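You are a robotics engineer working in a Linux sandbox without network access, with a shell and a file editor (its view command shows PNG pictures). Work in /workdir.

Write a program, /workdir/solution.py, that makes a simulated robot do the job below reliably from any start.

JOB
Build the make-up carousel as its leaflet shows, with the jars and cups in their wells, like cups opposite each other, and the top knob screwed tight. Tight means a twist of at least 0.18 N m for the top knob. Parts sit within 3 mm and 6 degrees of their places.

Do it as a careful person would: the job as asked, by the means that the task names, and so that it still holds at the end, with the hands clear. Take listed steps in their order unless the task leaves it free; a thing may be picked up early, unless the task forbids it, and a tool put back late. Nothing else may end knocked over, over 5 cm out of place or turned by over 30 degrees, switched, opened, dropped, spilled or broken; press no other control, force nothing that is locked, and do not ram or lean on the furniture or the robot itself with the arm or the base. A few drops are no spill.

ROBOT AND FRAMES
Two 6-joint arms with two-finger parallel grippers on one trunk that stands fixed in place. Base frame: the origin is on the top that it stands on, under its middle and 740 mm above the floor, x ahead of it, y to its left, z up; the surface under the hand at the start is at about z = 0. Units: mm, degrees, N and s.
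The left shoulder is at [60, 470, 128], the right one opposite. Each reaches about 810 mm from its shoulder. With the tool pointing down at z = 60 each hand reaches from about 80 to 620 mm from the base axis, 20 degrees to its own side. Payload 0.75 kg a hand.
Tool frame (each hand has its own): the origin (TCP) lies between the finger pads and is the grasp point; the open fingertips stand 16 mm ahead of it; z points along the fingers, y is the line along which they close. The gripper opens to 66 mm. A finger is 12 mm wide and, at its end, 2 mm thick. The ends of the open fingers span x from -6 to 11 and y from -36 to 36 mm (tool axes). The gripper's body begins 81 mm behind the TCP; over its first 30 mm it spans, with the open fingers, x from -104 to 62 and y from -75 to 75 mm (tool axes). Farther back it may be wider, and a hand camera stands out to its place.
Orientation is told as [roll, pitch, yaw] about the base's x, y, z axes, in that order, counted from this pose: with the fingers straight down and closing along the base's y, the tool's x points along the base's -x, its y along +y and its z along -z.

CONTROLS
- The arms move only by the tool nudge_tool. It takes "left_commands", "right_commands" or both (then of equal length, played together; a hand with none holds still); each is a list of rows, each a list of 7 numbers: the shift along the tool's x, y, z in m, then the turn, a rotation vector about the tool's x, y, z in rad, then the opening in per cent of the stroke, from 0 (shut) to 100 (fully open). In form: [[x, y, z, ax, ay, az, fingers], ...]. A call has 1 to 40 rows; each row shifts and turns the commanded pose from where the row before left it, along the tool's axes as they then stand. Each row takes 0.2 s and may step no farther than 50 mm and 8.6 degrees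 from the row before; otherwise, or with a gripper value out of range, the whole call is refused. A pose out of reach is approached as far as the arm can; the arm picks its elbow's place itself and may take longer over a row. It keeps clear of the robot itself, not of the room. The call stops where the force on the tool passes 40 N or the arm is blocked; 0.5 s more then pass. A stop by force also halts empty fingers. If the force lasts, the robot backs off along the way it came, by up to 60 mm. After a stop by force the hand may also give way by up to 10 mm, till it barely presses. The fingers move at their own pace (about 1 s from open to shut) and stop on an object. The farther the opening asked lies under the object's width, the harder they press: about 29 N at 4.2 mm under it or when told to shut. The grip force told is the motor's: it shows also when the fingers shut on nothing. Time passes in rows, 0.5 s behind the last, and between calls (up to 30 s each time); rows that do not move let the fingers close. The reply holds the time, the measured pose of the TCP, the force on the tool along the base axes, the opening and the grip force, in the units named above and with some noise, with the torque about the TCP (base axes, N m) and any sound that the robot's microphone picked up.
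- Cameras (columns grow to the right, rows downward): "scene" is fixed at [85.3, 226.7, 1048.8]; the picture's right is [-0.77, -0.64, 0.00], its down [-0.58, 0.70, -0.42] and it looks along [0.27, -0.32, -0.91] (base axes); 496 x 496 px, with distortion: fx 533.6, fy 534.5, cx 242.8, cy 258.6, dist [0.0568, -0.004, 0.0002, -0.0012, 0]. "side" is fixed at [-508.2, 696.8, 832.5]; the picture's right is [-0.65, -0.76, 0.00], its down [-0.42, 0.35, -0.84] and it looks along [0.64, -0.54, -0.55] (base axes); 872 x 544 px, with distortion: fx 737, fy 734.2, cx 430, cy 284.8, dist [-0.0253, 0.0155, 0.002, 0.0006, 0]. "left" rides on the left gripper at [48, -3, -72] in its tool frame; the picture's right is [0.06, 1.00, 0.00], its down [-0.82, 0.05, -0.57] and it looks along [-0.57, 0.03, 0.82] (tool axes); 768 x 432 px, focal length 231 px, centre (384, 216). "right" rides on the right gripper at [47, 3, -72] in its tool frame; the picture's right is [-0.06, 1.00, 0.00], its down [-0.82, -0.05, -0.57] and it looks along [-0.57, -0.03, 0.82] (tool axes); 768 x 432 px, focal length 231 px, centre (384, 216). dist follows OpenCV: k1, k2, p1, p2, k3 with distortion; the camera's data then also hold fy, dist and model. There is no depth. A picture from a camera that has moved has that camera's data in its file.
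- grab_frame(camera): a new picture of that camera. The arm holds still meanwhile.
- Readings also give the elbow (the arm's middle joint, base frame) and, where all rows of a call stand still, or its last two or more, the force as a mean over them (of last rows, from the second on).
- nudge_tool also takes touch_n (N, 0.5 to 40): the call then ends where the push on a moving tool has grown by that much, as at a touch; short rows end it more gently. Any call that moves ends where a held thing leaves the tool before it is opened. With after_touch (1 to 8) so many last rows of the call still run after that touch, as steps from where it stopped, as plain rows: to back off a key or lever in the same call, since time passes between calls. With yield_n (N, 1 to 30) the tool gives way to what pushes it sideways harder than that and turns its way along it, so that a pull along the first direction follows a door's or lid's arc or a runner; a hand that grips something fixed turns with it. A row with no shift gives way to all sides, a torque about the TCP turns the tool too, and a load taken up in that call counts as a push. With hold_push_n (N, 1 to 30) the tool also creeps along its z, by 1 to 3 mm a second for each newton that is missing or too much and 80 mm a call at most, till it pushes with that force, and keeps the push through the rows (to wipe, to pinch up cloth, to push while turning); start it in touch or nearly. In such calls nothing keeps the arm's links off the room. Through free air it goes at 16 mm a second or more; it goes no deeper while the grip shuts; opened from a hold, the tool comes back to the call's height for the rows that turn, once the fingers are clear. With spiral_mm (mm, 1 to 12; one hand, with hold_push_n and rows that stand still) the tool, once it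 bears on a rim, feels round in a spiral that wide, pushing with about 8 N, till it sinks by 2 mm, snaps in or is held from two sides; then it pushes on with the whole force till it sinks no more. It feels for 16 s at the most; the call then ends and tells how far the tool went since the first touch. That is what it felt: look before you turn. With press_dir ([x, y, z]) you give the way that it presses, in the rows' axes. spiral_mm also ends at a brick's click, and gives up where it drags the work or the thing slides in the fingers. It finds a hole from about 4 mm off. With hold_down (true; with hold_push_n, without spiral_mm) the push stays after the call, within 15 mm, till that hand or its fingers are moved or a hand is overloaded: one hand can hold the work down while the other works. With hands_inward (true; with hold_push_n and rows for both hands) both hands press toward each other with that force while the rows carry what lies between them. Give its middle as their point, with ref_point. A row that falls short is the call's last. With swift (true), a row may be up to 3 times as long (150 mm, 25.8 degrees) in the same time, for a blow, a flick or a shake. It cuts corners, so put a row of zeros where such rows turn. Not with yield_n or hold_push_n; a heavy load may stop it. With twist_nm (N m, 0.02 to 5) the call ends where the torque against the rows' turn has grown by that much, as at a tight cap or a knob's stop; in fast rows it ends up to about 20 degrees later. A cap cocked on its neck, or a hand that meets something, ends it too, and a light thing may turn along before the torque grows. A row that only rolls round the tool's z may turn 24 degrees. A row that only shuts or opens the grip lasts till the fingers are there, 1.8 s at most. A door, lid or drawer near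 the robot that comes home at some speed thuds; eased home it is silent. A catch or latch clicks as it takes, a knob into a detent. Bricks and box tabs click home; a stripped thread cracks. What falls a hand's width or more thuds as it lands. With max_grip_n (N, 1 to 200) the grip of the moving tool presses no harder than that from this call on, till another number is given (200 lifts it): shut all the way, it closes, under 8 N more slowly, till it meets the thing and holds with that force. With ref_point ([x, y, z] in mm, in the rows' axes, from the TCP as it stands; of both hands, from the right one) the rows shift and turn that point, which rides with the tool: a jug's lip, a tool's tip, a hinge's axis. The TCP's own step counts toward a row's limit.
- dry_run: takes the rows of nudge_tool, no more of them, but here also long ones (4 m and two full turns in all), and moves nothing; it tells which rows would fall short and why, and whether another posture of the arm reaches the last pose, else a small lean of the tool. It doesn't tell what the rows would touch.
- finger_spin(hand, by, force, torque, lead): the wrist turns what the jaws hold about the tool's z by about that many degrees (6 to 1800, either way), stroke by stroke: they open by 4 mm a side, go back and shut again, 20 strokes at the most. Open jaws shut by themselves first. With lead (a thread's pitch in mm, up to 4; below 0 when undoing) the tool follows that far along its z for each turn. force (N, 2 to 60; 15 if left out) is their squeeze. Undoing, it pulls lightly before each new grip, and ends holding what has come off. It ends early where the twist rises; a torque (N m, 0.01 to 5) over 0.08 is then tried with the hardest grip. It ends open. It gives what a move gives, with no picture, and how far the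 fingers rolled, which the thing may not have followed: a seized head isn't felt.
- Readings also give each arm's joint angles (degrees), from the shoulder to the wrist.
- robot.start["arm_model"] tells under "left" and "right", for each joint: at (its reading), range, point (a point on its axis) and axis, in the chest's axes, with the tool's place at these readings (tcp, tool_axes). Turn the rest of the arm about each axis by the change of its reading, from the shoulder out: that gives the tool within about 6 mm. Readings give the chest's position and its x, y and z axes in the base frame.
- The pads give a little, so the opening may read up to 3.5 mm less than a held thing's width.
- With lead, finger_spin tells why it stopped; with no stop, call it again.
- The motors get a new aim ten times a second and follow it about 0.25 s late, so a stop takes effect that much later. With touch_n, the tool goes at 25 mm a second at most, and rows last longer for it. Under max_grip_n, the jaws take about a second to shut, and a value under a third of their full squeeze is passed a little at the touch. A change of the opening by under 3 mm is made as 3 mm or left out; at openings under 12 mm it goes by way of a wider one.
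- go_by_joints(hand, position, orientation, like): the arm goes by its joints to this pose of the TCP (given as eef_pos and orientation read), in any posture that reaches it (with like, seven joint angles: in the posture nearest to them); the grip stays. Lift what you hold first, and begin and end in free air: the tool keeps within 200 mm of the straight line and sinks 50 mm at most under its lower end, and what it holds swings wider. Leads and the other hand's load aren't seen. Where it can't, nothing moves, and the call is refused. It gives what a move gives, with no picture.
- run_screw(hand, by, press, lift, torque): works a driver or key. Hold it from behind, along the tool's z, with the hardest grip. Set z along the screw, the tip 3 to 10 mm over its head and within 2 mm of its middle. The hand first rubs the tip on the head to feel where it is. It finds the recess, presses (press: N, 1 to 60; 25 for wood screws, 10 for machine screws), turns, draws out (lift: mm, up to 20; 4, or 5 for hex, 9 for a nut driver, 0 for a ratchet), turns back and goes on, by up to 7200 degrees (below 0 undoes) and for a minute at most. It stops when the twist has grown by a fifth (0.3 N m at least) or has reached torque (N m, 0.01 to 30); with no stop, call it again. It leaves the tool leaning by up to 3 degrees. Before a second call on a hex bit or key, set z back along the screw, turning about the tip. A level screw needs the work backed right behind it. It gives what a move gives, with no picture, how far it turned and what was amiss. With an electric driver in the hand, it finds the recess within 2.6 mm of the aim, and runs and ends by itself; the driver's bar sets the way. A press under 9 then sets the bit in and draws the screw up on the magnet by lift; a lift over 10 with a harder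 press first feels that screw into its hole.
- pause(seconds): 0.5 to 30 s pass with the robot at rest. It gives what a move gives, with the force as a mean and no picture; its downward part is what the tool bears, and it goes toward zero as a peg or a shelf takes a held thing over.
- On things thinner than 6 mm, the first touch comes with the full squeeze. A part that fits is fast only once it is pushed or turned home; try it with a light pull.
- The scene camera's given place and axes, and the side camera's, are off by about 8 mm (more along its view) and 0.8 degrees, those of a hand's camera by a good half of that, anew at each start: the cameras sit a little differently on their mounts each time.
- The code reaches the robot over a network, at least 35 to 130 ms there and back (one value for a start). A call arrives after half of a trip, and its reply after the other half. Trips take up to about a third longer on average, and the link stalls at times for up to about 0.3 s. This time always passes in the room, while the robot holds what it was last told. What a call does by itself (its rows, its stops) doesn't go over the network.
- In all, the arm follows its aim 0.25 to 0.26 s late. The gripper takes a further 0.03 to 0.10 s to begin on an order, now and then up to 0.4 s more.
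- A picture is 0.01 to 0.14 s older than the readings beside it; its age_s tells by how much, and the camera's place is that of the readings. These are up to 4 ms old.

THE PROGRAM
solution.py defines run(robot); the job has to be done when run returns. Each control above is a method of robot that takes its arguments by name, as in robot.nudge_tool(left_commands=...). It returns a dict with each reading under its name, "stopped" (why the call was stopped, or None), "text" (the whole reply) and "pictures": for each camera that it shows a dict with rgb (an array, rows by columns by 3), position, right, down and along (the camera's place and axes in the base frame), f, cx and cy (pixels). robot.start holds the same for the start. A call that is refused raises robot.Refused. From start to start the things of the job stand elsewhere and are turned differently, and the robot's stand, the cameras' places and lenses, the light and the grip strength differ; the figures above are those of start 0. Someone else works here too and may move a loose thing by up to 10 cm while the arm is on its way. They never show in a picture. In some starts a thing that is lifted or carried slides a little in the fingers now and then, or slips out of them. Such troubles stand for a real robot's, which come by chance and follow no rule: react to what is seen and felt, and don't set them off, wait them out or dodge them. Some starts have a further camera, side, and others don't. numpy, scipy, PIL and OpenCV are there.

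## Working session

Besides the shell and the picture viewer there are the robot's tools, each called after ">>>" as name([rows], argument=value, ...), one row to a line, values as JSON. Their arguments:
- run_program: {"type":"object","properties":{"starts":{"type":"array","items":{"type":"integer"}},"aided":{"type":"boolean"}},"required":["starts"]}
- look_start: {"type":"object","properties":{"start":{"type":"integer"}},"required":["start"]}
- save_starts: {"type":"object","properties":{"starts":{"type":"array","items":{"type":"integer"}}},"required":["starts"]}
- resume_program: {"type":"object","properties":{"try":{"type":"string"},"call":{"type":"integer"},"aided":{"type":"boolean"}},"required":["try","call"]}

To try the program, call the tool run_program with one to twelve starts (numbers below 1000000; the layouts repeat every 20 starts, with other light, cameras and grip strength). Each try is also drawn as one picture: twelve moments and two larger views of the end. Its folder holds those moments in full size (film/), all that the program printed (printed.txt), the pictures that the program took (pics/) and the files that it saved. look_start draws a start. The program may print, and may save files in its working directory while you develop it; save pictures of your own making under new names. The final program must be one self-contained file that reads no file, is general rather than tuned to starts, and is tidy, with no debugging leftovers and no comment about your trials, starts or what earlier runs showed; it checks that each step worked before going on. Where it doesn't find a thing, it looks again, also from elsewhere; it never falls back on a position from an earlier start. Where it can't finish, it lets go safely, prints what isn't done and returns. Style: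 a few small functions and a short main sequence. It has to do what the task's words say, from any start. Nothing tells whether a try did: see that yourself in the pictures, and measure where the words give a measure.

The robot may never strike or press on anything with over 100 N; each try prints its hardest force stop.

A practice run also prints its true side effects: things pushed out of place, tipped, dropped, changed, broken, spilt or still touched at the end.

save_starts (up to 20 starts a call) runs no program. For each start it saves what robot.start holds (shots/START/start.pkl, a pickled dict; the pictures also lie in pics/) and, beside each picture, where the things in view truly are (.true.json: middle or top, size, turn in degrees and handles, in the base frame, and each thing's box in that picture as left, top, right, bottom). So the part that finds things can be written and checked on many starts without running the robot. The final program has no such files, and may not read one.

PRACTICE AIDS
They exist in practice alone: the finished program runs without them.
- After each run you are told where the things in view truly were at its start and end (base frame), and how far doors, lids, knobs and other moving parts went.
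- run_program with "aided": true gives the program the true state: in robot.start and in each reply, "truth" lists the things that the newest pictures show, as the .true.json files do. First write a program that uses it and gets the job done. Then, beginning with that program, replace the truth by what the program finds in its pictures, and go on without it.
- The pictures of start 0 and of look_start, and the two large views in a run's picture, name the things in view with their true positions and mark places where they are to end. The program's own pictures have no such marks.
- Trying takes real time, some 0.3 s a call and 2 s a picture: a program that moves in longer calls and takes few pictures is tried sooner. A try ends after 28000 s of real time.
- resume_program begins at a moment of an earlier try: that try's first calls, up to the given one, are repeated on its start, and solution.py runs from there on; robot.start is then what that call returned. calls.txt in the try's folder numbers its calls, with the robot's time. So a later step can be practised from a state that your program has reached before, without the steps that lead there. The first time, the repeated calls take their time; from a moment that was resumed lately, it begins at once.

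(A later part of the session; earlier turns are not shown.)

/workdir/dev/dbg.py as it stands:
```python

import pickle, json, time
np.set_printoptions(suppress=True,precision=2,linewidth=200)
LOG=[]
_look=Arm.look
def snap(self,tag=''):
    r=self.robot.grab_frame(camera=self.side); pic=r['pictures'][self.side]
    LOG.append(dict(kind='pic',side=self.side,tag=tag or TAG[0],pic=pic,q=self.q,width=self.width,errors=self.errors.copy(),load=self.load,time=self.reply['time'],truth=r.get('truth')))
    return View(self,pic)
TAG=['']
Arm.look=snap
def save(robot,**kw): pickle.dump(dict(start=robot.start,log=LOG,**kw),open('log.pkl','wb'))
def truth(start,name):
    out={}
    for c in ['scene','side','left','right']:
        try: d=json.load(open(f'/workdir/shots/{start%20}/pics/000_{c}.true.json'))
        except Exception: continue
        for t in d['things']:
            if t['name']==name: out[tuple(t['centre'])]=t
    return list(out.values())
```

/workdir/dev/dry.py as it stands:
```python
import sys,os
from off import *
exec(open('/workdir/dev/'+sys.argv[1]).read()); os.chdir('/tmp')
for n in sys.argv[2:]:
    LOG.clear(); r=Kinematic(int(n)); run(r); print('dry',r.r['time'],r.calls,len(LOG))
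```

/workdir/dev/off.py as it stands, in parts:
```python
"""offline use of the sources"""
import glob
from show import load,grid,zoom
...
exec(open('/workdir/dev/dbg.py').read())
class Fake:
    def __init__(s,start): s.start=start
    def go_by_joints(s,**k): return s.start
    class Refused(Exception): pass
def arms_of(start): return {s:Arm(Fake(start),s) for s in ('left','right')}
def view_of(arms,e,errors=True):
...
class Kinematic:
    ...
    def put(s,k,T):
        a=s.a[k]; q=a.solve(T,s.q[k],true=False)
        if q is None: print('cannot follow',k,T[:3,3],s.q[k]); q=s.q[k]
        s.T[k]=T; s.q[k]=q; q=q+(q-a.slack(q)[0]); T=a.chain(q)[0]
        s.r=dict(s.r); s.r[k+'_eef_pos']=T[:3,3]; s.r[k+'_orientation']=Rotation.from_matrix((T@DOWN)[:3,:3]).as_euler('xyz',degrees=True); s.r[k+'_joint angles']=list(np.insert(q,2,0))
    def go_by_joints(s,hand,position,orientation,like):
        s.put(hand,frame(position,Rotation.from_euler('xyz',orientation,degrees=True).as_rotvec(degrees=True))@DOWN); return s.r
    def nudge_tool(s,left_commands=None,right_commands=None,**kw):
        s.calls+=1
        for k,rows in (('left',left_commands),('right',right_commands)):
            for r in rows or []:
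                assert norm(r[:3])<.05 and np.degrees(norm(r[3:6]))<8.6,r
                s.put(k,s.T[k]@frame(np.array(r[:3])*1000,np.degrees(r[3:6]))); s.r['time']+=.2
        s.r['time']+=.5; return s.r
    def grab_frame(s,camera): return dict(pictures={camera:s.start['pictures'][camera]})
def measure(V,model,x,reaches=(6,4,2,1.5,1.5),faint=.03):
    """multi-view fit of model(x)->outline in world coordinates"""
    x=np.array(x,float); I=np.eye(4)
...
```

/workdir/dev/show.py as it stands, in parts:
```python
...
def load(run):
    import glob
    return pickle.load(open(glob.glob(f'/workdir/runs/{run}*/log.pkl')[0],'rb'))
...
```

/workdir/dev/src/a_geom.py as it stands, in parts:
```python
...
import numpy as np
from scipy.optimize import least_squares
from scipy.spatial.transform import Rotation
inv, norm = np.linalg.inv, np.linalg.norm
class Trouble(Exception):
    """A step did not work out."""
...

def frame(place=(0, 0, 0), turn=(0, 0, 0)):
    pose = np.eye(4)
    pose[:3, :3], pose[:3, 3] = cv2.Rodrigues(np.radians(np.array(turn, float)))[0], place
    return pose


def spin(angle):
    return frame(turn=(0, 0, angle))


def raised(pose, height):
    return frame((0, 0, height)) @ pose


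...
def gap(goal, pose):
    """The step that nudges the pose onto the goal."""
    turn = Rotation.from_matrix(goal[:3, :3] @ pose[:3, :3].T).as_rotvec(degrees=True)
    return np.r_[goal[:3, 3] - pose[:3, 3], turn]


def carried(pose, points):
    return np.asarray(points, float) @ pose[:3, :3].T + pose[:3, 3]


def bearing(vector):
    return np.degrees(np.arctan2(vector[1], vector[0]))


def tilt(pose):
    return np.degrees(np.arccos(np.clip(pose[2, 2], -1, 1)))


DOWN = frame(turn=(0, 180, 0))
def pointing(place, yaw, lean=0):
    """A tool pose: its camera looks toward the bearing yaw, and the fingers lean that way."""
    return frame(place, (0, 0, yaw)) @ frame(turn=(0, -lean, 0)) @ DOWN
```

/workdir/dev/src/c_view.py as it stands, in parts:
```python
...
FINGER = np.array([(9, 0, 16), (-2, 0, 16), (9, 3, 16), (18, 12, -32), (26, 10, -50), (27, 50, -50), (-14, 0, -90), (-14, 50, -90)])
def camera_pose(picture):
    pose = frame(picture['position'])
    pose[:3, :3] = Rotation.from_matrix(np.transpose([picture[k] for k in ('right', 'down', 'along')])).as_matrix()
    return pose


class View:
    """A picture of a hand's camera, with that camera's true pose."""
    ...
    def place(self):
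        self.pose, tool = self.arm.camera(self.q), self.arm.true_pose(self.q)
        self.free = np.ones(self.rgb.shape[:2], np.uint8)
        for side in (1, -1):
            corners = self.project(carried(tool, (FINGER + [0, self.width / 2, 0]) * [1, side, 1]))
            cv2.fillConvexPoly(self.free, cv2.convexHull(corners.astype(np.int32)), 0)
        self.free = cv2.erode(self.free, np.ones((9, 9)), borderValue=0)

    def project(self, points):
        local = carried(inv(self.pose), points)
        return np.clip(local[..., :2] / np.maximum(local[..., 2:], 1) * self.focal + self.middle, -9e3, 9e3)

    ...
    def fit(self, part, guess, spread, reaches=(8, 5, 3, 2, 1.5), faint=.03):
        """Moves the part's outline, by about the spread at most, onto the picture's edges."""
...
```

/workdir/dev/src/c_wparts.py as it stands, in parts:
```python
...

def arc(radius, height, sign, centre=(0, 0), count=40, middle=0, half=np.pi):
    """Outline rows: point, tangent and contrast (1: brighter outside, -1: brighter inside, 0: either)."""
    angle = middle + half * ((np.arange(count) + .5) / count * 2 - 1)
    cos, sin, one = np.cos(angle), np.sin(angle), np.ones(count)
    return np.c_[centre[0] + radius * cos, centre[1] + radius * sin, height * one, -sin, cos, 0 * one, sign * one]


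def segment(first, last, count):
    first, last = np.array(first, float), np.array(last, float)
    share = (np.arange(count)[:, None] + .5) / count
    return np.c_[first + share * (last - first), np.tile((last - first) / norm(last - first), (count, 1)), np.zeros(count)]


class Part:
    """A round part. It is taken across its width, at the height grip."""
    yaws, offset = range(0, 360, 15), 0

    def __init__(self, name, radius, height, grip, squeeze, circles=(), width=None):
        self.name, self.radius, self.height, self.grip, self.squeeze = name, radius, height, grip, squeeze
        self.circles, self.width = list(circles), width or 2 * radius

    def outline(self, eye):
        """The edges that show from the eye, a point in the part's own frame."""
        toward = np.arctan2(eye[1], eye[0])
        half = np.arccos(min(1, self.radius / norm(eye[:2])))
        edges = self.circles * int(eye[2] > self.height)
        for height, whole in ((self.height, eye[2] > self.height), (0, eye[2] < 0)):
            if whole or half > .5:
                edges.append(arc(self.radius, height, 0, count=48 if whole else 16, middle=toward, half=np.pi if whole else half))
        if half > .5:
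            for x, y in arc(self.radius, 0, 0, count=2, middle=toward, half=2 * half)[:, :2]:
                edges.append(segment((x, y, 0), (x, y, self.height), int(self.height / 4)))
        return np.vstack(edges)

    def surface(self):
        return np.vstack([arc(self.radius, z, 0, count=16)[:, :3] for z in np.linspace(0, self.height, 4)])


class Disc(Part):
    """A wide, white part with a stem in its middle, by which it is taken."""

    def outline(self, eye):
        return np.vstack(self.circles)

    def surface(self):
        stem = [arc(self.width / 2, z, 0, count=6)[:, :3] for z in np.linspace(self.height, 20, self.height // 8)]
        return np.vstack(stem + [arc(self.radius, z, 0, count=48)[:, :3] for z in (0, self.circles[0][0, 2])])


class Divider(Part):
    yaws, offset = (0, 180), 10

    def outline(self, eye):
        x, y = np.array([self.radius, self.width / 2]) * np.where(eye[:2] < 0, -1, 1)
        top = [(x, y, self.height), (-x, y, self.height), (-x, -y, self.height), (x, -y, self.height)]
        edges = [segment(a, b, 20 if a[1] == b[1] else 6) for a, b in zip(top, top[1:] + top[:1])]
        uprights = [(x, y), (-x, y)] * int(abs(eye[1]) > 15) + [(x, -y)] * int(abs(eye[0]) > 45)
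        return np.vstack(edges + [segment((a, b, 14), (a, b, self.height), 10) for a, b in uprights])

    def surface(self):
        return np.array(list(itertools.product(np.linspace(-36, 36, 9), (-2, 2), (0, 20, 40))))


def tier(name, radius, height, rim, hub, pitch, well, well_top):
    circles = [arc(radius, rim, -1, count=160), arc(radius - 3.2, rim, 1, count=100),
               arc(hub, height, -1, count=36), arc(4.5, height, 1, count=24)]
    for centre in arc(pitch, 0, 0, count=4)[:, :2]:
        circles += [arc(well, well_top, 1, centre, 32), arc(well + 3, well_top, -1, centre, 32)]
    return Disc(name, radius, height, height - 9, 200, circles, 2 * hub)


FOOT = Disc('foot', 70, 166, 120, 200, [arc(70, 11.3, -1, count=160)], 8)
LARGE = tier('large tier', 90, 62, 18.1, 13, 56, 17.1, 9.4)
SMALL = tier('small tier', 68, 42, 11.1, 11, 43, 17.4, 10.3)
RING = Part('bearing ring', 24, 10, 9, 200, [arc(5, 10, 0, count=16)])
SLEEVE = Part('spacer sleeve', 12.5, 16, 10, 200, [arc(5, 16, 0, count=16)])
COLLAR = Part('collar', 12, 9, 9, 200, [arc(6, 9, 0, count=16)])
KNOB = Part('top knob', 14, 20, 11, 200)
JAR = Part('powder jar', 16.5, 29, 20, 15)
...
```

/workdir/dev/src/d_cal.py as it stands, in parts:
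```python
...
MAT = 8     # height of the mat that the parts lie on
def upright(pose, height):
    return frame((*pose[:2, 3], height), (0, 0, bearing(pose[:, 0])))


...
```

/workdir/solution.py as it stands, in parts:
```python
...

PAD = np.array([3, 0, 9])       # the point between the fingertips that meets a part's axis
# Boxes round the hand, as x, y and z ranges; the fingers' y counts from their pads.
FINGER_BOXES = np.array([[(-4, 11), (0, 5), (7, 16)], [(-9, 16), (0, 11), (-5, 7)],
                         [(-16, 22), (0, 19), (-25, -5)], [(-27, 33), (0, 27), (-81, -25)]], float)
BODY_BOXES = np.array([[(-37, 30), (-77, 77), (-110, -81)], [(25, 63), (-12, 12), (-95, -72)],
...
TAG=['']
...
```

View /tmp/m.png

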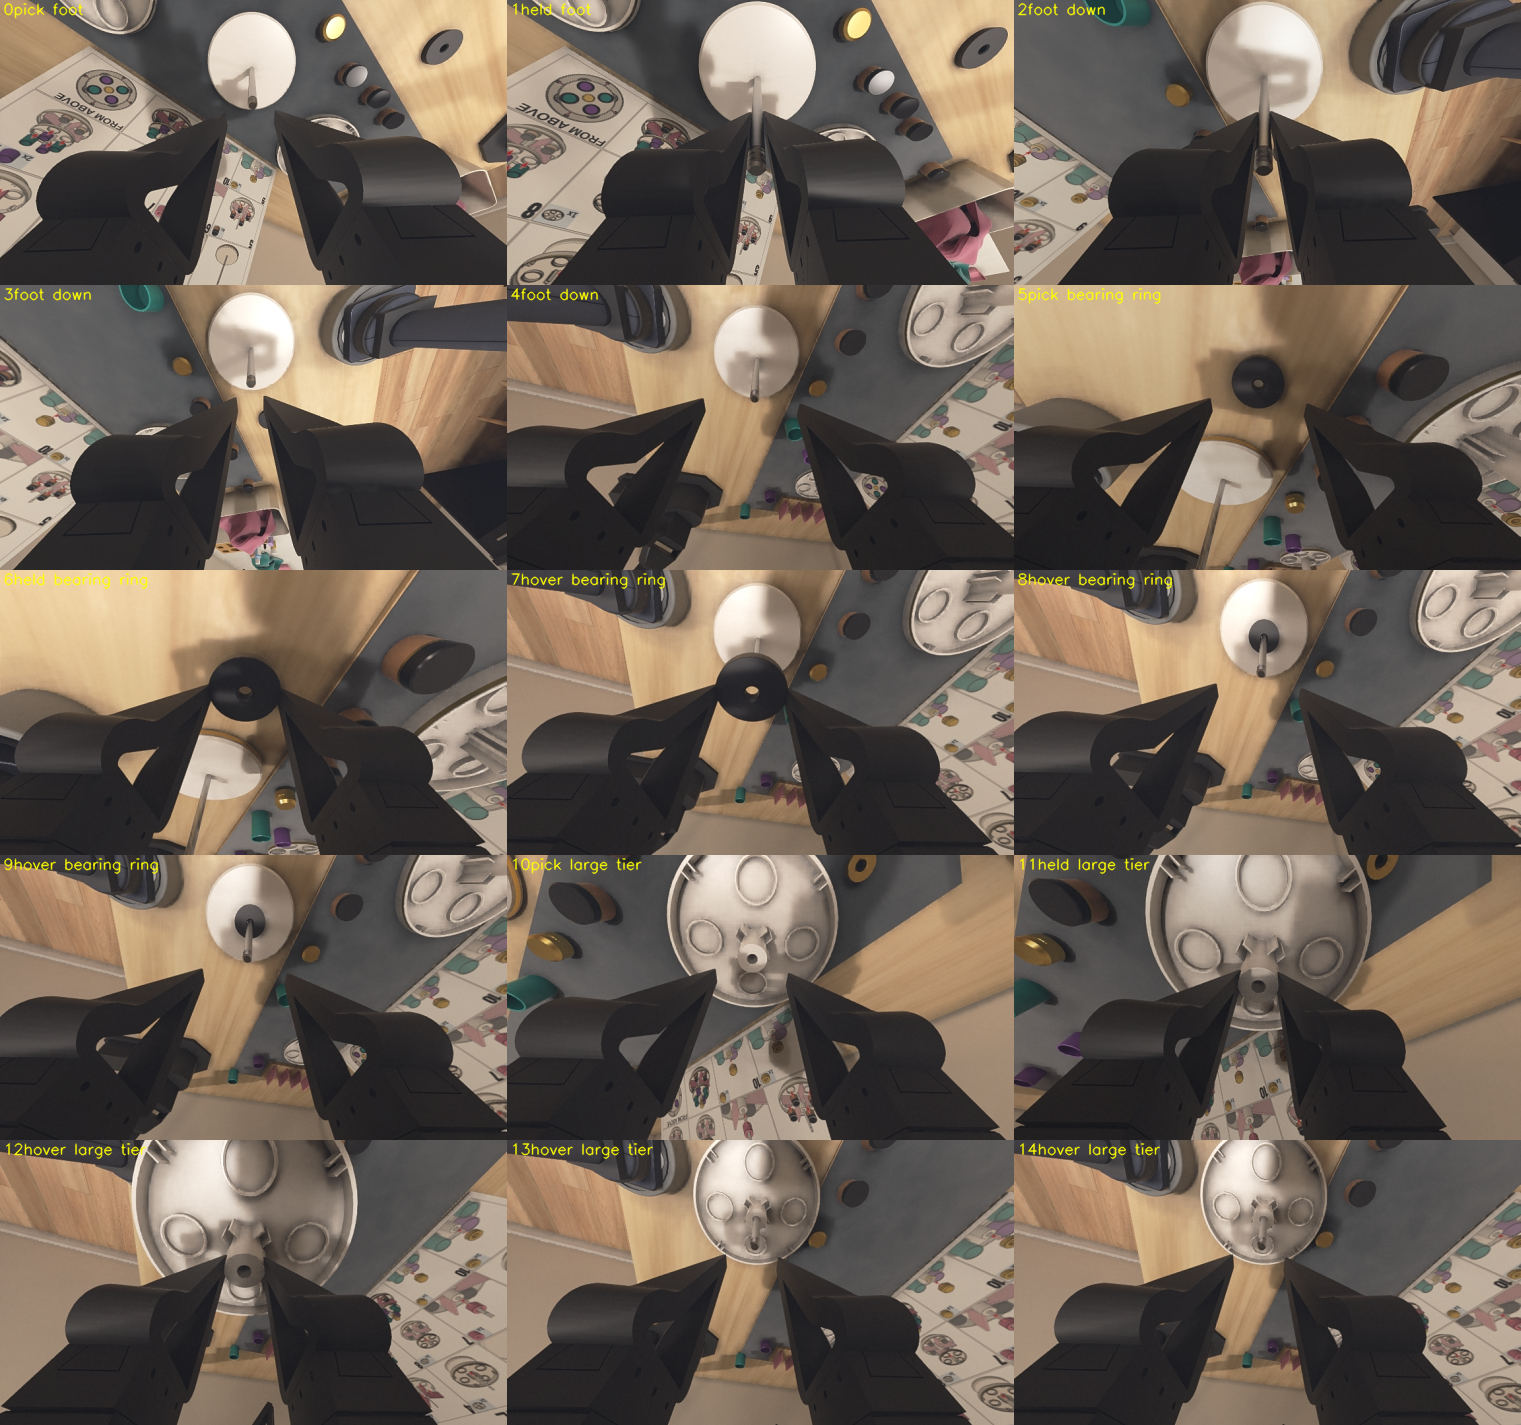

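```bash
cd /workdir/dev; python3 - <<'E'
import pickle
s=pickle.load(open('/workdir/shots/1/start.pkl','rb'))
print(s['arm_model']['left']['range'],s['arm_model']['left']['at'],s['arm_model']['left']['point'],s['arm_model']['left']['tcp'])
E
cat > src/b_arm.py <<'E'


# ---------------------------------------------------------------- an arm

JOINTS = [0, 1, 3, 4, 5, 6]
STIFFNESS = np.radians([43, 265, 227, 78, 37, 10])      # N m a degree
FRICTION = np.array([.1, .15, .38, .15, .18, .16])      # degrees by which an unloaded joint trails
# What is learnt of an arm: joint offsets (6), the pose of its base (6) and that of its camera (6).
ERROR_SPREAD = np.array([1, .6, .6, 2.5, 2.5, 2.5, 4, 4, 2, .4, .4, .1, 4, 4, 8, .4, .4, .4])


class Arm:
    def __init__(self, robot, side):
        self.robot, self.side = robot, side
        start, model = robot.start, robot.start['arm_model'][side]
        chest = frame(start['chest position'], axes=start['chest axes'])
        self.zero = np.array(model['at'])[JOINTS]
        self.limits = np.array(model['range'])[JOINTS].T + [[4], [-4]]
        self.limits[1, 4] -= 4      # a wrist bent to its limit is not where it reads
        self.pivots = carried(chest, np.array(model['point'])[JOINTS])
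        self.axes = np.array(model['axis'])[JOINTS] @ chest[:3, :3].T
        self.axes /= norm(self.axes, axis=1, keepdims=True)
        self.tool = chest @ frame(model['tcp'], axes=model['tool_axes'])
        self.errors, self.opening = np.zeros(len(ERROR_SPREAD)), 100
        self.part = self.held = None    # what it holds, and that part's pose in the tool's frame
        self.read(start)
        self.mount = inv(self.reading) @ camera_pose(start['pictures'][side])
        self.synchronise()

    def chain(self, q):
        """The tool's pose, its Jacobian (per degree) and the joints' places at these joint angles."""
        pose, axes, pivots = np.eye(4), np.zeros((6, 3)), np.zeros((6, 3))
        for j, angle in enumerate(q - self.zero):
            axes[j], pivots[j] = pose[:3, :3] @ self.axes[j], carried(pose, self.pivots[j])
            link = frame(turn=self.axes[j] * angle)
            link[:3, 3] = self.pivots[j] - link[:3, :3] @ self.pivots[j]
            pose = pose @ link
        pose = pose @ self.tool
        return pose, np.vstack([np.radians(np.cross(axes, pose[:3, 3] - pivots).T), axes.T]), pivots

    def true_pose(self, q, errors=None):
        """Where the tool really is when the motors read q."""
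        errors = self.errors if errors is None else errors
        return frame(self.pivots[0] + errors[6:9], errors[9:12]) @ frame(-self.pivots[0]) @ self.chain(q + errors[:6])[0]

    def camera(self, q, errors=None):
        errors = self.errors if errors is None else errors
        return self.true_pose(q, errors) @ self.mount @ frame(errors[12:15], errors[15:])

    def nearest(self, goal, q=None):
        """The joint angles that bring the tool nearest to the goal; its place counts before its direction."""
        if q is None:
            waist = bearing(goal[:3, 3] - self.pivots[0]) - bearing(self.pivots[4] - self.pivots[0])
            q = np.array([self.zero[0] + wrapped(waist) * self.axes[0, 2], 10, 70, 0, 90, 0])
            pose, jacobian, _ = self.chain(q)
            q[5] = gap(goal, pose)[3:] @ jacobian[3:, 5]
        weight = np.array([1, 1, 1, .4, .4, .4])
        for _ in range(15):
            error, jacobian = gap(goal, self.true_pose(q)) * weight, self.chain(q)[1] * weight[:, None]
            for _ in range(2):
                step = np.linalg.solve(jacobian.T @ jacobian + .002 * np.eye(6), jacobian.T @ error)
                jacobian *= (q != np.where(step > 0, self.limits[1], self.limits[0]))
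            if abs(step).max() < .005:
                break
            q = np.clip(q + step * min(1, 25 / abs(step).max()), *self.limits)
        return q

    def solve(self, goal):
        """The joint angles that put the tool at the goal, or None."""
        q = self.nearest(goal)
        return q if norm(gap(goal, self.true_pose(q))) < .3 else None

    def read(self, reply):
        self.reply, self.width = reply, reply[self.side + '_grip_width']
        turn = Rotation.from_euler('xyz', reply[self.side + '_orientation'], degrees=True)
        self.reading = frame(reply[self.side + '_eef_pos'], turn.as_rotvec(degrees=True)) @ DOWN
        coarse = np.array(reply[self.side + '_joint angles'])[JOINTS]
        pose, jacobian, _ = self.chain(coarse)
        self.q = coarse + np.linalg.lstsq(jacobian, gap(self.reading, pose), rcond=.005)[0]

    @property
    def pose(self):
        return self.true_pose(self.q)

    def slack(self, q):
        """The command that holds the joints at q against gravity, and how far it may stray before they move."""
        pose, jacobian, pivots = self.chain(q)
        tcp, shoulder, elbow, wrist = pose[:3, 3], pivots[1], pivots[2], pivots[4]
        sink = np.c_[jacobian[4], -jacobian[3], np.zeros(6)] / 1000
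        weights = ((8.5, (shoulder + elbow) / 2, 1), (6.5, (elbow + wrist) / 2, 2),
                   (7, .55 * wrist + .45 * tcp, 5), (self.part.weight if self.part else 0, tcp, 5))
        sag = sum(w * ((at - pivots) * sink).sum(1) * (np.arange(6) <= last) for w, at, last in weights) / STIFFNESS
        return q - sag, FRICTION + abs(sag) * [0, .5, 0, 0, 0, 0]

    def synchronise(self):
        """Makes the commanded pose a known one, as at the start and after a stop."""
        self.aim = self.chain(self.slack(self.q)[0])[0]
        angles = Rotation.from_matrix((self.aim @ DOWN)[:3, :3]).as_euler('xyz', degrees=True)
        self.read(self.robot.go_by_joints(hand=self.side, position=self.aim[:3, 3].tolist(), orientation=angles.tolist(),
                                          like=self.reply[self.side + '_joint angles']))

    def play(self, commands, **options):
        """Sends joint commands, one a row."""
        rows = []
        for q in commands:
            aim = self.chain(q)[0]
            step = gap(inv(self.aim) @ aim, np.eye(4))
            rows.append([*(step[:3] / 1000).tolist(), *np.radians(step[3:]).tolist(), float(self.opening)])
            self.aim = aim
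        for first in range(0, len(rows), 40):
            self.read(self.robot.nudge_tool(**{self.side + '_commands': rows[first:first + 40]}, **options))
            if self.reply['stopped']:
                reason = self.reply['stopped']
                self.synchronise()
                raise Trouble(f'the {self.side} arm was stopped: {reason}')

    def line(self, goal, pace):
        """Postures, a pace apart, that take the tool in a straight line to the goal."""
        end, origin = self.nearest(goal), self.pose[:3, 3]
        count = int(max(norm(goal[:3, 3] - origin) / pace, abs(end - self.q).max() / 8)) + 1
        postures = []
        for share in np.arange(1, count + 1) / count:
            blend = self.q + share * (end - self.q)
            way = self.true_pose(blend)
            way[:3, 3] = origin + share * (goal[:3, 3] - origin)
            postures.append(self.nearest(way, blend))
        return postures

    def follow(self, postures, dwell=3):
        """Goes through the postures, leading each joint by its friction."""
        commands = []
        for first, last in zip([self.q] + postures, postures):
            step = gap(self.chain(last)[0], self.chain(first)[0])
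            count = int(max(norm(step[:3]) / 33, norm(step[3:]) / 6, abs(last - first).max() / 9)) + 1
            for q in np.linspace(first, last, count + 1)[1:]:
                middle, band = self.slack(q)
                commands.append(middle + band * np.clip((last - first) / .1, -1, 1))
        self.play(commands + commands[-1:] * dwell + [middle])

    def move(self, goal, pace=30):
        self.follow(self.line(goal, pace))

    def centre(self, goal, point=np.eye(4), within=.5):
        """Shakes waist and wrist free of their friction till a point of the tool lies over the goal."""
        free = np.array([1, 0, 0, 0, 1, 0])
        trim = np.zeros(6)
        for attempt in range(6):
            miss = goal[:2] - (self.pose @ point)[:2, 3]
            if norm(miss) < within:
                break
            lever = np.array([(self.true_pose(self.q + np.eye(6)[j]) @ point - self.pose @ point)[:2, 3] for j in (0, 4)])
            step = np.zeros(6)
            step[[0, 4]] = np.linalg.solve(lever.T, miss)
            trim += step * .4 * (attempt > 0)
            middle, band = self.slack(self.q + step + trim)
            self.play([middle + free * band * np.sign(step) * size for size in (4, -3.2, 2.5, -2, 1.6, -1.3, 1, 0)])

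    def grip(self, opening, force=200):
        """Sets the fingers to an opening in mm, pressing no harder than the force."""
        self.opening = float(np.clip(opening / .66, 0, 100))
        self.play([self.slack(self.q)[0]] * 7, max_grip_n=force)

    def look(self):
        return View(self, self.robot.grab_frame(camera=self.side)['pictures'][self.side])
E
python3 - <<'E'
import re
p='/workdir/dev/src/a_geom.py'; s=open(p).read()
s=s.replace('''def frame(place=(0, 0, 0), turn=(0, 0, 0)):
    pose = np.eye(4)
    pose[:3, :3], pose[:3, 3] = cv2.Rodrigues(np.radians(np.array(turn, float)))[0], place
    return pose
''','''def frame(place=(0, 0, 0), turn=(0, 0, 0), axes=None):
    """A pose at a place, turned by a rotation vector or so as to have the given axes."""
    pose = np.eye(4)
    turn = np.radians(np.array(turn, float)) if axes is None else Rotation.from_matrix(np.transpose(axes)).as_rotvec()
    pose[:3, :3], pose[:3, 3] = cv2.Rodrigues(turn)[0], place
    return pose
''')
s=s.replace('''def tilt(pose):''','''def wrapped(angle, period=360):
    return (angle + period / 2) % period - period / 2


def tilt(pose):''')
open(p,'w').write(s)
p='/workdir/dev/src/c_view.py'; s=open(p).read()
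s=s.replace('''    pose = frame(picture['position'])
    pose[:3, :3] = Rotation.from_matrix(np.transpose([picture[k] for k in ('right', 'down', 'along')])).as_matrix()
    return pose
''','''    return frame(picture['position'], axes=[picture[axis] for axis in ('right', 'down', 'along')])
''')
open(p,'w').write(s)
E
python3 - <<'E'
import sys; sys.path.insert(0,'/workdir/dev')
from off import *
s=pickle.load(open('/workdir/shots/1/start.pkl','rb')); A=arms_of(s)
for k,a in A.items():
    print(a.q,a.axes[0])
    t=time.time()
    for p,y,l in (((160,-20,200),70,0),((160,-20,200),-120,10),((300,330,300),0,0),((500,-435,50),90,-15),((500,-435,50),-90,15),((500,435,50),170,15)):
        T=pointing(p,y,l); q=a.nearest(T); print(k,p,y,l,q,gap(T,a.true_pose(q)))
    print(time.time()-t)
E
```

```text
[[-175.0, 175.0], [-104.0, 70.0], [0.0, 0.0], [2.0, 178.0], [-175.0, 175.0], [-105.0, 126.0], [-175.0, 175.0]] [54.76, 31.84, 0.0, 44.66, -0.01, 104.46, 54.43] [[60.0, 470.0, -48.0], [60.0, 470.0, 0.0], [60.0, 470.0, 0.0], [180.5, 299.4, 223.5], [292.7, 140.6, 270.2], [348.8, 61.2, 293.5], [347.8, 62.6, 188.8]] [347.0, 63.9, 93.8]
[ 54.78  31.86  44.63  -0.02 104.48  54.43] [ 0.  0. -1.]
left (160, -20, 200) 70 0 [ 78.49  30.41  51.32   0.02  98.22 148.44] [ 0. -0.  0.  0.  0.  0.]
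left (160, -20, 200) -120 10 [ 75.72  23.76  62.79   6.94  86.32 -44.34] [ 0. -0.  0.  0.  0. -0.]
left (300, 330, 300) 0 0 [ 30.28 -14.    91.25   0.02 102.79  30.24] [ 0. -0.  0.  0.  0.  0.]
left (500, -435, 50) 90 -15 [ 62.95  66.     6.     4.    54.97 153.87] [ 112.07 -238.18 -118.54   34.36   19.35   -4.05]
left (500, -435, 50) -90 15 [ 62.95  66.     6.     3.99  55.03 -26.05] [ 112.12 -238.17 -118.53   34.4    19.3    -4.1 ]
left (500, 435, 50) 170 15 [  4.43  32.57  78.07   0.27  84.18 171.  ] [-0.   -0.06  0.    2.56 -0.17  2.99]
0.024576425552368164
[40.33  5.53 84.04  0.03 91.25 39.99] [0. 0. 1.]
right (160, -20, 200) 70 0 [77.48 20.58 67.17  0.01 92.3   7.44] [ 0.  0.  0. -0.  0.  0.]
right (160, -20, 200) -120 10 [  76.29   28.62   54.9     2.9   106.02 -163.19] [ 0.  0.  0. -0.  0.  0.]
right (300, 330, 300) 0 0 [73.3  55.32  6.    0.02 86.71 73.22] [ 53.23 177.68  75.76 -30.62   9.22  -0.03]
right (500, -435, 50) 90 -15 [ 11.14  24.67  91.61 -16.    67.5  -72.25] [ 0.  0.  0. -0.  0. -0.]
right (500, -435, 50) -90 15 [ 11.13  24.65  91.64 -15.91  67.46 107.7 ] [ 0.  0.  0. -0.  0. -0.]
right (500, 435, 50) 170 15 [  61.49   66.      6.      8.52   67.59 -105.43] [123.91 265.77 -88.09 -36.8   24.5    8.67]
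0.024459362030029297
```

```bash
cd /workdir/dev; sed -i 's/self.limits\[1, 4\] -= 4 /self.limits[1, 4] -= 9 /' src/b_arm.py
python3 - <<'E'
p='/workdir/dev/src/c_wparts.py'; s=open(p).read()
i=s.index('class Part:'); j=s.index('    def outline(self, eye):')
s=s[:i]+'''class Part:
    """A round part. It is taken across its width, at the height grip, with the fingers at one of the leans."""
    spins = range(0, 360, 20)       # turns that make no difference to the hand

    def __init__(self, name, radius, height, grip, circles=(), leans=(0,), squeeze=200, weight=.2):
        self.name, self.radius, self.height, self.width = name, radius, height, 2 * radius
        self.circles, self.squeeze, self.weight = list(circles), squeeze, weight
        self.grasps = [pointing((0, 0, grip), 0, lean) @ frame(-PAD) for lean in leans]

'''+s[j:]
i=s.index('class Disc(Part):')
s=s[:i]+'''class Disc(Part):
    """A wide, white part with a stem in its middle, by which it is taken."""

    def __init__(self, name, radius, height, stem, grip, circles, weight):
        super().__init__(name, radius, height, grip, circles, weight=weight)
        self.width = 2 * stem

    def outline(self, eye):
        return np.vstack(self.circles)

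    def surface(self):
        stem = [arc(self.width / 2, z, 0, count=6)[:, :3] for z in np.linspace(self.height, 20, self.height // 8)]
        return np.vstack(stem + [arc(self.radius, z, 0, count=48)[:, :3] for z in (0, self.circles[0][0, 2])])


class Divider(Part):
    spins = (0, 180)

    def __init__(self):
        super().__init__('divider', 36, 40, 31)
        self.width = 4
        self.grasps = [frame((10, 0, 31), (0, lean, 0)) @ pointing((0, 0, 0), yaw) @ frame(-PAD)
                       for yaw in (0, 180) for lean in (0, 10, 20)]

    def outline(self, eye):
        x, y = np.array([self.radius, self.width / 2]) * np.where(eye[:2] < 0, -1, 1)
        top = [(x, y, self.height), (-x, y, self.height), (-x, -y, self.height), (x, -y, self.height)]
        edges = [segment(a, b, 20 if a[1] == b[1] else 6) for a, b in zip(top, top[1:] + top[:1])]
        uprights = [(x, y), (-x, y)] * int(abs(eye[1]) > 15) + [(x, -y)] * int(abs(eye[0]) > 45)
        return np.vstack(edges + [segment((a, b, 14), (a, b, self.height), 10) for a, b in uprights])

    def surface(self):
        return np.array(list(itertools.product(np.linspace(-36, 36, 9), (-2, 2), (0, 20, 40))))


def tier(name, radius, height, rim, hub, pitch, well, well_top):
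    circles = [arc(radius, rim, -1, count=160), arc(radius - 3.2, rim, 1, count=100),
               arc(hub, height, -1, count=36), arc(4.5, height, 1, count=24)]
    for centre in arc(pitch, 0, 0, count=4)[:, :2]:
        circles += [arc(well, well_top, 1, centre, 32), arc(well + 3, well_top, -1, centre, 32)]
    return Disc(name, radius, height, hub, height - 6, circles, radius / 70)


LEANS = (0, -12, 12, -22, 22)
FOOT = Disc('foot', 70, 166, 4, 120, [arc(70, 11.3, -1, count=160)], 6)
LARGE = tier('large tier', 90, 62, 18.1, 13, 56, 17.1, 9.4)
SMALL = tier('small tier', 68, 42, 11.1, 11, 43, 17.4, 10.3)
RING = Part('bearing ring', 24, 10, 8.5, [arc(5, 10, 0, count=16)])
SLEEVE = Part('spacer sleeve', 12.5, 16, 10, [arc(5, 16, 0, count=16)])
COLLAR = Part('collar', 12, 9, 8.5, [arc(6, 9, 0, count=16)])
KNOB = Part('top knob', 14, 20, 11)
JAR = Part('powder jar', 16.5, 29, 21, leans=LEANS, squeeze=15)
TALL = Part('tall cup', 17, 38, 26, [arc(15, 38, 0)], LEANS, squeeze=8)
LOW = Part('low cup', 17, 26, 20, [arc(15, 26, 0)], LEANS, squeeze=8)
DIVIDER = Divider()


class Thing:
    def __init__(self, part, pose):
        self.part, self.pose = part, pose
'''
s=s.replace('''def arc(radius''','''PAD = np.array([3, 0, 9])       # the point between the fingertips that meets a part's axis


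def arc(radius''',1)
open(p,'w').write(s)
p='/workdir/dev/src/c_view.py'; s=open(p).read()
s=s.replace('''        self.free = np.ones(self.rgb.shape[:2], np.uint8)
        for side in (1, -1):
            corners = self.project(carried(tool, (FINGER + [0, self.width / 2, 0]) * [1, side, 1]))
            cv2.fillConvexPoly(self.free, cv2.convexHull(corners.astype(np.int32)), 0)
        self.free = cv2.erode(self.free, np.ones((9, 9)), borderValue=0)
''','''        self.free = np.pad(np.ones(np.array(self.rgb.shape[:2]) - 8, np.uint8), 4)
        for side in (1, -1):
            self.cover(carried(tool, (FINGER + [0, self.width / 2, 0]) * [1, side, 1]))

    def cover(self, points):
        """Leaves out the part of the picture that these points span."""
        hull = cv2.convexHull(self.project(points).astype(np.int32))
        cv2.fillConvexPoly(self.free, hull, 0)
        cv2.polylines(self.free, [hull], True, 0, 8)
''')
open(p,'w').write(s)
E
cat > src/e_plan.py <<'E'


# ---------------------------------------------------------------- keeping clear of things

# Boxes round the hand, as x, y and z ranges; the fingers' y counts from their pads.
FINGER_BOXES = np.array([[(-4, 11), (0, 5), (7, 16)], [(-9, 16), (0, 11), (-5, 7)],
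                         [(-16, 22), (0, 19), (-25, -5)], [(-27, 33), (0, 27), (-81, -25)]], float)
BODY_BOXES = np.array([[(-37, 30), (-77, 77), (-110, -81)], [(25, 63), (-12, 12), (-95, -72)],
                       [(-116, -37), (-23, 23), (-142, -95)], [(-40, 40), (-40, 40), (-225, -110)]], float)
CRUISE = 62     # above every small part that lies about


def clearance(tool, opening, obstacles):
    """How far the hand keeps from the obstacles' points; the table counts for all but the fingertips."""
    fingers = FINGER_BOXES + np.array([0, opening / 2, 0])[:, None]
    boxes = np.concatenate([fingers, fingers * [[1], [-1], [1]], BODY_BOXES])
    middle, half = boxes.mean(2), abs(np.diff(boxes)[..., 0]) / 2
    lowest = carried(tool, middle)[:, 2] - half @ abs(tool[2, :3])
    local = carried(inv(tool), obstacles)
    local = local[(abs(local - [-25, 0, -105]) < [120, 107, 150]).all(1)]
    distance = (abs(local[:, None] - middle) - half).max(2)
    return min(distance.min(initial=30), np.delete(lowest, [0, 1, 4, 5]).min() - MAT + 4)


def passes(arm, tool, obstacles, margin=20):
    """Whether the hand, with what it holds, is high and free enough to travel through this pose."""
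    if arm.part:
        pose = tool @ arm.held
        local = carried(inv(pose), obstacles)
        beside = np.hypot(local[:, 0], local[:, 1]) - arm.part.radius
        if ((beside < margin) & (local[:, 2] > -margin) & (local[:, 2] < arm.part.height + margin)).any():
            return False
        if carried(pose, arm.part.surface())[:, 2].min() < CRUISE:
            return False
    return tool[2, 3] > CRUISE + 16 and clearance(tool, arm.width if arm.part else 66, obstacles) > margin


def travel(arm, goal, obstacles):
    """Takes the tool to the goal: up, over whatever is in the way, and down."""
    postures = [arm.q] + arm.line(goal, 28)
    poses = [arm.true_pose(q) for q in postures]
    heights = np.array([pose[2, 3] for pose in poses])
    for i, (q, pose) in enumerate(zip(postures, poses)):
        while heights[i] < 330 and not passes(arm, arm.true_pose(q), obstacles):
            heights[i] += 10
            q = arm.nearest(raised(pose, heights[i] - pose[2, 3]), q)
    heights = maximum_filter1d(heights, 3)
    heights = np.minimum(np.maximum.accumulate(heights), np.maximum.accumulate(heights[::-1])[::-1])
    lifts = heights - [pose[2, 3] for pose in poses]
    way = [(0, lift) for lift in np.arange(25, lifts[0], 25)] + list(enumerate(lifts))
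    way += [(-1, lift) for lift in np.arange(0, lifts[-1], 25)[::-1]]
    arm.follow([arm.nearest(raised(poses[i], lift), postures[i]) for i, lift in way])


def ease(arm, tool, opening, obstacles, rise):
    """A score for working at this tool pose and up to that much above it; 0 is ideal."""
    q = [arm.solve(tool), arm.solve(raised(tool, rise))]
    if q[0] is None or q[1] is None:
        return -np.inf
    q, room = np.array(q), min(clearance(raised(tool, height), opening, obstacles) for height in np.arange(0, rise + 20, 22))
    strain = np.maximum(0, [q[:, 4].max() - 108, 30 - q[:, 4].min(), 22 - q[:, 2].min(), abs(q[:, 3]).max() - 40,
                            abs(q[:, 5]).max() - 150])
    return -strain.sum() / 2 - 40 / min(room, 12) + 40 / 12 - abs(q[0, 5]) / 200 if room > 1 else -np.inf


def easiest(arm, tools, opening, obstacles, rise):
    """The best of these tool poses, after its score."""
    return max(((ease(arm, tool, opening, obstacles, rise), tool) for tool in tools), key=lambda entry: entry[0])


def block(low, high, step=12):
    """Points on the top and the sides of a box."""
    axes = [np.linspace(a, b, int((b - a) / step) + 2) for a, b in zip(low, high)]
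    points = np.array(list(itertools.product(*axes)))
    return points[np.isclose(points, low)[:, :2].any(1) | np.isclose(points, high).any(1)]
E
sed -i 's/^from scipy.optimize import least_squares/from scipy.ndimage import maximum_filter1d/' src/a_geom.py
sed -i 's/^import glob$/import glob\nfrom scipy.optimize import least_squares/; s/; a.load=e.get(.load.,0)//' off.py
cat > dbg.py <<'E'

import pickle, json, time
np.set_printoptions(suppress=True,precision=2,linewidth=200)
LOG=[]; TAG=['']
def say(*a): print(*[np.round(x,2) if isinstance(x,(float,np.ndarray,np.floating)) else x for x in a],flush=True)
def snap(self,tag=''):
    r=self.robot.grab_frame(camera=self.side); pic=r['pictures'][self.side]
    LOG.append(dict(kind='pic',side=self.side,tag=tag or TAG[0],pic=pic,q=self.q,width=self.width,errors=self.errors.copy(),part=self.part and self.part.name,held=self.held,time=self.reply['time'],truth=r.get('truth')))
    return View(self,pic)
Arm.look=snap
def save(robot,**kw): pickle.dump(dict(start=robot.start,log=LOG,**kw),open('log.pkl','wb'))
def truth(start,name):
    out={}
    for c in ['scene','side','left','right']:
        try: d=json.load(open(f'/workdir/shots/{start%20}/pics/000_{c}.true.json'))
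        except Exception: continue
        for t in d['things']:
            if t['name']==name: out[tuple(t['centre'])]=t
    return list(out.values())
class Fake:
    def __init__(s,start): s.start=start
    def go_by_joints(s,**k): return s.start
    class Refused(Exception): pass
def resumed_arms(robot,start,errors):
    A=[Arm(Fake(start),k) for k in ('left','right')]
    for a in A:
        a.robot=robot; a.errors=errors[a.side]; a.read(robot.start); a.synchronise(); a.opening=min(100,a.width/.66)
    return A
E
cat > e3.py <<'E'
def tru(robot,name):
    r=robot.grab_frame(camera='scene'); return [(t['centre'],t['yaw'],t['tilt']) for t in r.get('truth',[]) if t['name']==name]
def sounds(a): return [l for l in a.reply['text'].split('\n') if 'sound' in l.lower() or 'thud' in l.lower() or 'click' in l.lower()]
FIX=np.vstack([block((200,355,0),(560,400,130)),np.array([(525+.5*z,y,z) for z in range(0,290,15) for y in range(-310,140,15)]),
   arc(55,30,0,count=24)[:,:3]]+[arc(35,z,0,count=12)[:,:3] for z in range(50,500,20)]+[block((-40,365,0),(175,575,70),20),block((-40,-575,0),(175,-365,70),20)])
def P(x,y,z=8,yaw=0): return frame((x,y,z),(0,0,yaw))
W=[(FOOT,P(161,-20,0)),(LARGE,P(161,-20,24,-30)),(SMALL,P(428,-301,8,-4)),(SLEEVE,P(411,324)),(COLLAR,P(441,259)),(KNOB,P(274,-32)),
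   (JAR,P(289,44)),(JAR,P(280,110)),(JAR,P(280,175)),(JAR,P(288,324)),(TALL,P(271,-126)),(TALL,P(251,-492)),(LOW,P(344,-193)),(LOW,P(308,-390))]+[(DIVIDER,P(x,-435,11,90)) for x in (365,410,455,500)]
W=[Thing(*w) for w in W]; BIG,TOP=W[1],W[2]
def obst(skip=None): return np.vstack([FIX]+[carried(t.pose,t.part.surface()) for t in W if t is not skip])
PARK={'left':pointing((140,250,260),-85,45),'right':pointing((140,-290,260),85,45)}
def plan(A,t,seat,rise):
    O=obst(t); plans=[]; part=t.part
    for a in A:
        for g in part.grasps:
            s1,t1=easiest(a,[t.pose@spin(k)@g for k in part.spins],min(66,part.width+24),O,45)
            if s1==-np.inf: continue
            s2,t2=easiest(a,[seat@spin(k)@g for k in part.spins],part.width+8,O,rise)
            plans.append((s1+s2-tilt(g@DOWN)/10-norm(t.pose[:2,3]-a.pivots[0,:2])/500,a,t1,t2))
    sc,a,t1,t2=max(plans,key=lambda p:p[0]); say('plan',part.name,a.side,sc,'lean',tilt(t1@DOWN),'yaws',bearing(-t1[:,0]),bearing(-t2[:,0]))
    for o in A:
        if o is not a and norm(gap(PARK[o.side],o.pose)[:3])>30: travel(o,PARK[o.side],obst())
    return a,t1,t2
def pick(a,t,tool,up=45):
    part,T=t.part,t.pose; G=inv(T)@tool; TAG[0]='pick '+part.name
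    a.opening=min(66,part.width+24)/.66
    travel(a,raised(tool,up),obst())
    v=a.look(); f=v.fit(part,T,[4,4,1,.5,.5,3],(12,8,5,3,2,1.5)); say(' seen',gap(f.pose,T),f.support,f.seen); T=upright(f.pose,T[2,3])
    a.move(raised(T@G,12),pace=15); a.centre((T@G)[:3,3],within=1); a.move(T@G,pace=5); say(' at',gap(a.pose,T@G))
    a.grip(0,part.squeeze); a.part,a.held=part,inv(a.pose)@T; say(' gripped',a.width,a.reply[a.side+'_grasp_force'])
    a.move(raised(a.pose,25),pace=8)
def measure_(a,base):
    v=a.look(); f=v.fit(a.part,a.pose@a.held,[2,2,2,3,3,1],(6,4,3,2,1.5)); say(' in hand',gap(inv(a.pose)@f.pose,a.held),f.support,f.seen,a.width)
    if f.support>.5: a.held=inv(a.pose)@f.pose
    v.cover(carried(a.pose@a.held,a.part.surface())); f=v.fit(base.part,base.pose,[3,3,2,.5,.5,4]); say(' base',gap(f.pose,base.pose),f.support,f.seen)
    if f.support>.4 and f.seen>.2: base.pose=upright(f.pose,f.pose[2,3])
def aimed(a,tool,seat):
    if a.part is DIVIDER: return seat@spin(180*round(bearing((inv(seat)@tool@a.held)[:,0])/180))@inv(a.held)
    return frame(seat[:3,3],(0,0,bearing((tool@a.held)[:,0])))@inv(a.held)
def off(a,seat): return (inv(seat)@a.pose@a.held)[:3,3]
def release(a,t,seat,base,up):
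    part=a.part; a.grip(part.width+8); a.part=None; t.pose=seat; TAG[0]='placed '+part.name
    a.move(raised(a.pose,up),pace=15); v=a.look(); f=v.fit(base.part,base.pose,[3,3,2,.5,.5,4]); say(' base',gap(f.pose,base.pose),f.support,f.seen)
    rel=inv(base.pose)@seat
    if f.support>.4 and f.seen>.2: base.pose=upright(f.pose,f.pose[2,3])
    f=v.fit(part,base.pose@rel,[2,2,3,5,5,2],(5,3,2,1.5)); say(' placed',gap(inv(base.pose@rel)@f.pose,np.eye(4)),f.support,f.seen)
def divider(A,t,k):
    rel=spin(90*k)@frame((50,0,4)); seat=lambda:BIG.pose@rel
    a,t1,t2=plan(A,t,seat(),70); pick(a,t,t1); TAG[0]='hover divider'
    at=lambda out,up: aimed(a,t2,seat()@frame((out,0,up)))
    travel(a,at(6,42),obst(t)); measure_(a,BIG)
    a.move(at(2.5,40),pace=3); a.centre((seat()@frame((2.5,0,0)))[:3,3],a.held,.8); say(' centred',off(a,seat()))
    for out,up in ((2.5,22),(-1,20),(-1,-2)): a.move(at(out,up),pace=3); say(' down',out,up,off(a,seat()))
    release(a,t,seat(),BIG,60)
def well(A,t,base,k,R,top):
    rel=spin(45+90*k)@frame((R,0,4)); seat=lambda:base.pose@rel
    a,t1,t2=plan(A,t,seat(),60); pick(a,t,t1); TAG[0]='hover '+t.part.name
    at=lambda up: aimed(a,t2,raised(seat(),up))
    travel(a,at(top+12),obst(t)); measure_(a,base)
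    a.move(at(top+6),pace=3); a.centre(seat()[:3,3],a.held,.4); say(' centred',off(a,seat()))
    a.move(at(-3),pace=2); say(' down',off(a,seat()))
    if off(a,seat())[2]>2:
        for dx,dy in ((2,0),(0,2),(-2,0),(0,-2)):
            a.move(frame((dx,dy,0))@at(-3),pace=1); say(' wiggle',off(a,seat()))
            if off(a,seat())[2]<2: break
    release(a,t,seat(),base,55)
def thread(A,t,base,z):
    S=lambda h: upright(base.pose,h)
    a,t1,t2=plan(A,t,S(z),176-z); pick(a,t,t1); TAG[0]='hover '+t.part.name
    at=lambda h: aimed(a,t2,S(h))
    travel(a,at(178),obst(t)); measure_(a,base)
    a.move(at(172),pace=4); a.centre(S(0)[:3,3],a.held); say(' centred',off(a,S(166)))
    if t.part is KNOB:
        a.move(at(150),pace=2); say(' down',off(a,S(0)))
        for i in range(4):
            r=a.robot.finger_spin(hand=a.side,by=1800,force=25,torque=.25,lead=1.25); a.read(r); print(r['stopped'],r['text'][:420]); say(off(a,S(0)),a.width,tru(a.robot,'carousel foot'))
            if r['stopped']: break
        a.opening=a.width/.66; a.synchronise()
    else:
        for h in (155,z-2): a.move(at(h),pace=3 if h==155 else 7); say(' down',h,off(a,S(h)))
    release(a,t,upright(a.pose@a.held,z),base,60 if z>140 else 200-a.pose[2,3])
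def run(robot):
  try:
    A=resumed_arms(robot,pickle.load(open('/workdir/shots/1/start.pkl','rb')),pickle.load(open('/workdir/dev/err1.pkl','rb')))
    for a in A:
        travel(a,PARK[a.side],obst()); f=a.look('park').fit(LARGE,BIG.pose,[5,5,2,.5,.5,5]); say('park',gap(f.pose,BIG.pose),f.support,f.seen)
    for k in range(4): divider(A,W[14+k],k)
    for k in range(4): well(A,W[6+k],BIG,k,56,5.4)
    thread(A,W[3],BIG,86); thread(A,TOP,BIG,102)
    f=[a for a in A if norm(gap(PARK[a.side],a.pose)[:3])>30][0].look().fit(SMALL,TOP.pose,[3,3,2,.5,.5,8]); say('small',gap(f.pose,TOP.pose),f.support); TOP.pose=upright(f.pose,f.pose[2,3])
    for k,i in enumerate((10,12,11,13)): well(A,W[i],TOP,k,43,6.3)
    thread(A,W[4],TOP,144); thread(A,W[5],TOP,153)
    for a in A: travel(a,PARK[a.side],obst()); a.look('end')
  finally: save(robot)
E
python3 - <<'E'
p='/workdir/dev/off.py'; s=open(p).read()
i=s.index('class Fake:'); j=s.index('def arms_of'); s=s[:i]+s[j:]
s=s.replace("    def grab_frame(s,camera)","    def finger_spin(s,**k): return dict(s.r,stopped='x',text='')\n    def grab_frame(s,camera)")
s=s.replace("q=a.solve(T,s.q[k],true=False)\n        if q is None: print('cannot follow',k,T[:3,3],s.q[k]); q=s.q[k]","a.limits=np.array(s.start['arm_model'][k]['range'])[JOINTS].T; q=a.nearest(T,s.q[k])\n        if norm(gap(T,a.chain(q)[0]))>1: print('cannot follow',k,T[:3,3],q)")
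s=s.replace("s.r['time']+=.5; return s.r","s.r['time']+=.5\n        for k,rows in (('left',left_commands),('right',right_commands)):\n            if rows: s.r[k+'_grip_width']=rows[-1][6]*.66\n        return s.r")
open(p,'w').write(s)
E
time python3 dry.py e3.py 1 | grep -v '^ '
```

```text
park [-7.42 -2.5   0.76 -0.02 -0.06 -3.36] 0.1 1.0
park [-2.64  6.37  3.27  0.08 -0.08  3.22] 0.07 1.0
plan divider right -3.85 lean 10.0 yaws 90.0 -30.0
plan divider right -4.21 lean 10.0 yaws 90.0 60.0
plan divider right -inf lean 0.0 yaws 90.0 150.0
plan divider right -3.57 lean 20.0 yaws 90.0 60.0
plan powder jar left -34.39 lean 22.0 yaws -20.0 15.0
plan powder jar left -33.18 lean 22.0 yaws -80.0 -75.0
plan powder jar left -inf lean 0.0 yaws -60.0 -165.0
plan powder jar left -inf lean 22.0 yaws -80.0 -75.0Traceback (most recent call last):
  File "/workdir/dev/dry.py", line 5, in <module>
    LOG.clear(); r=Kinematic(int(n)); run(r); print('dry',r.r['time'],r.calls,len(LOG))
                                      ~~~^^^
  File "<string>", line 89, in run
  File "<string>", line 69, in thread
  File "<string>", line 20, in plan
ValueError: max() iterable argument is empty

real	0m18.284s
user	0m17.983s
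sys	0m0.157s
```

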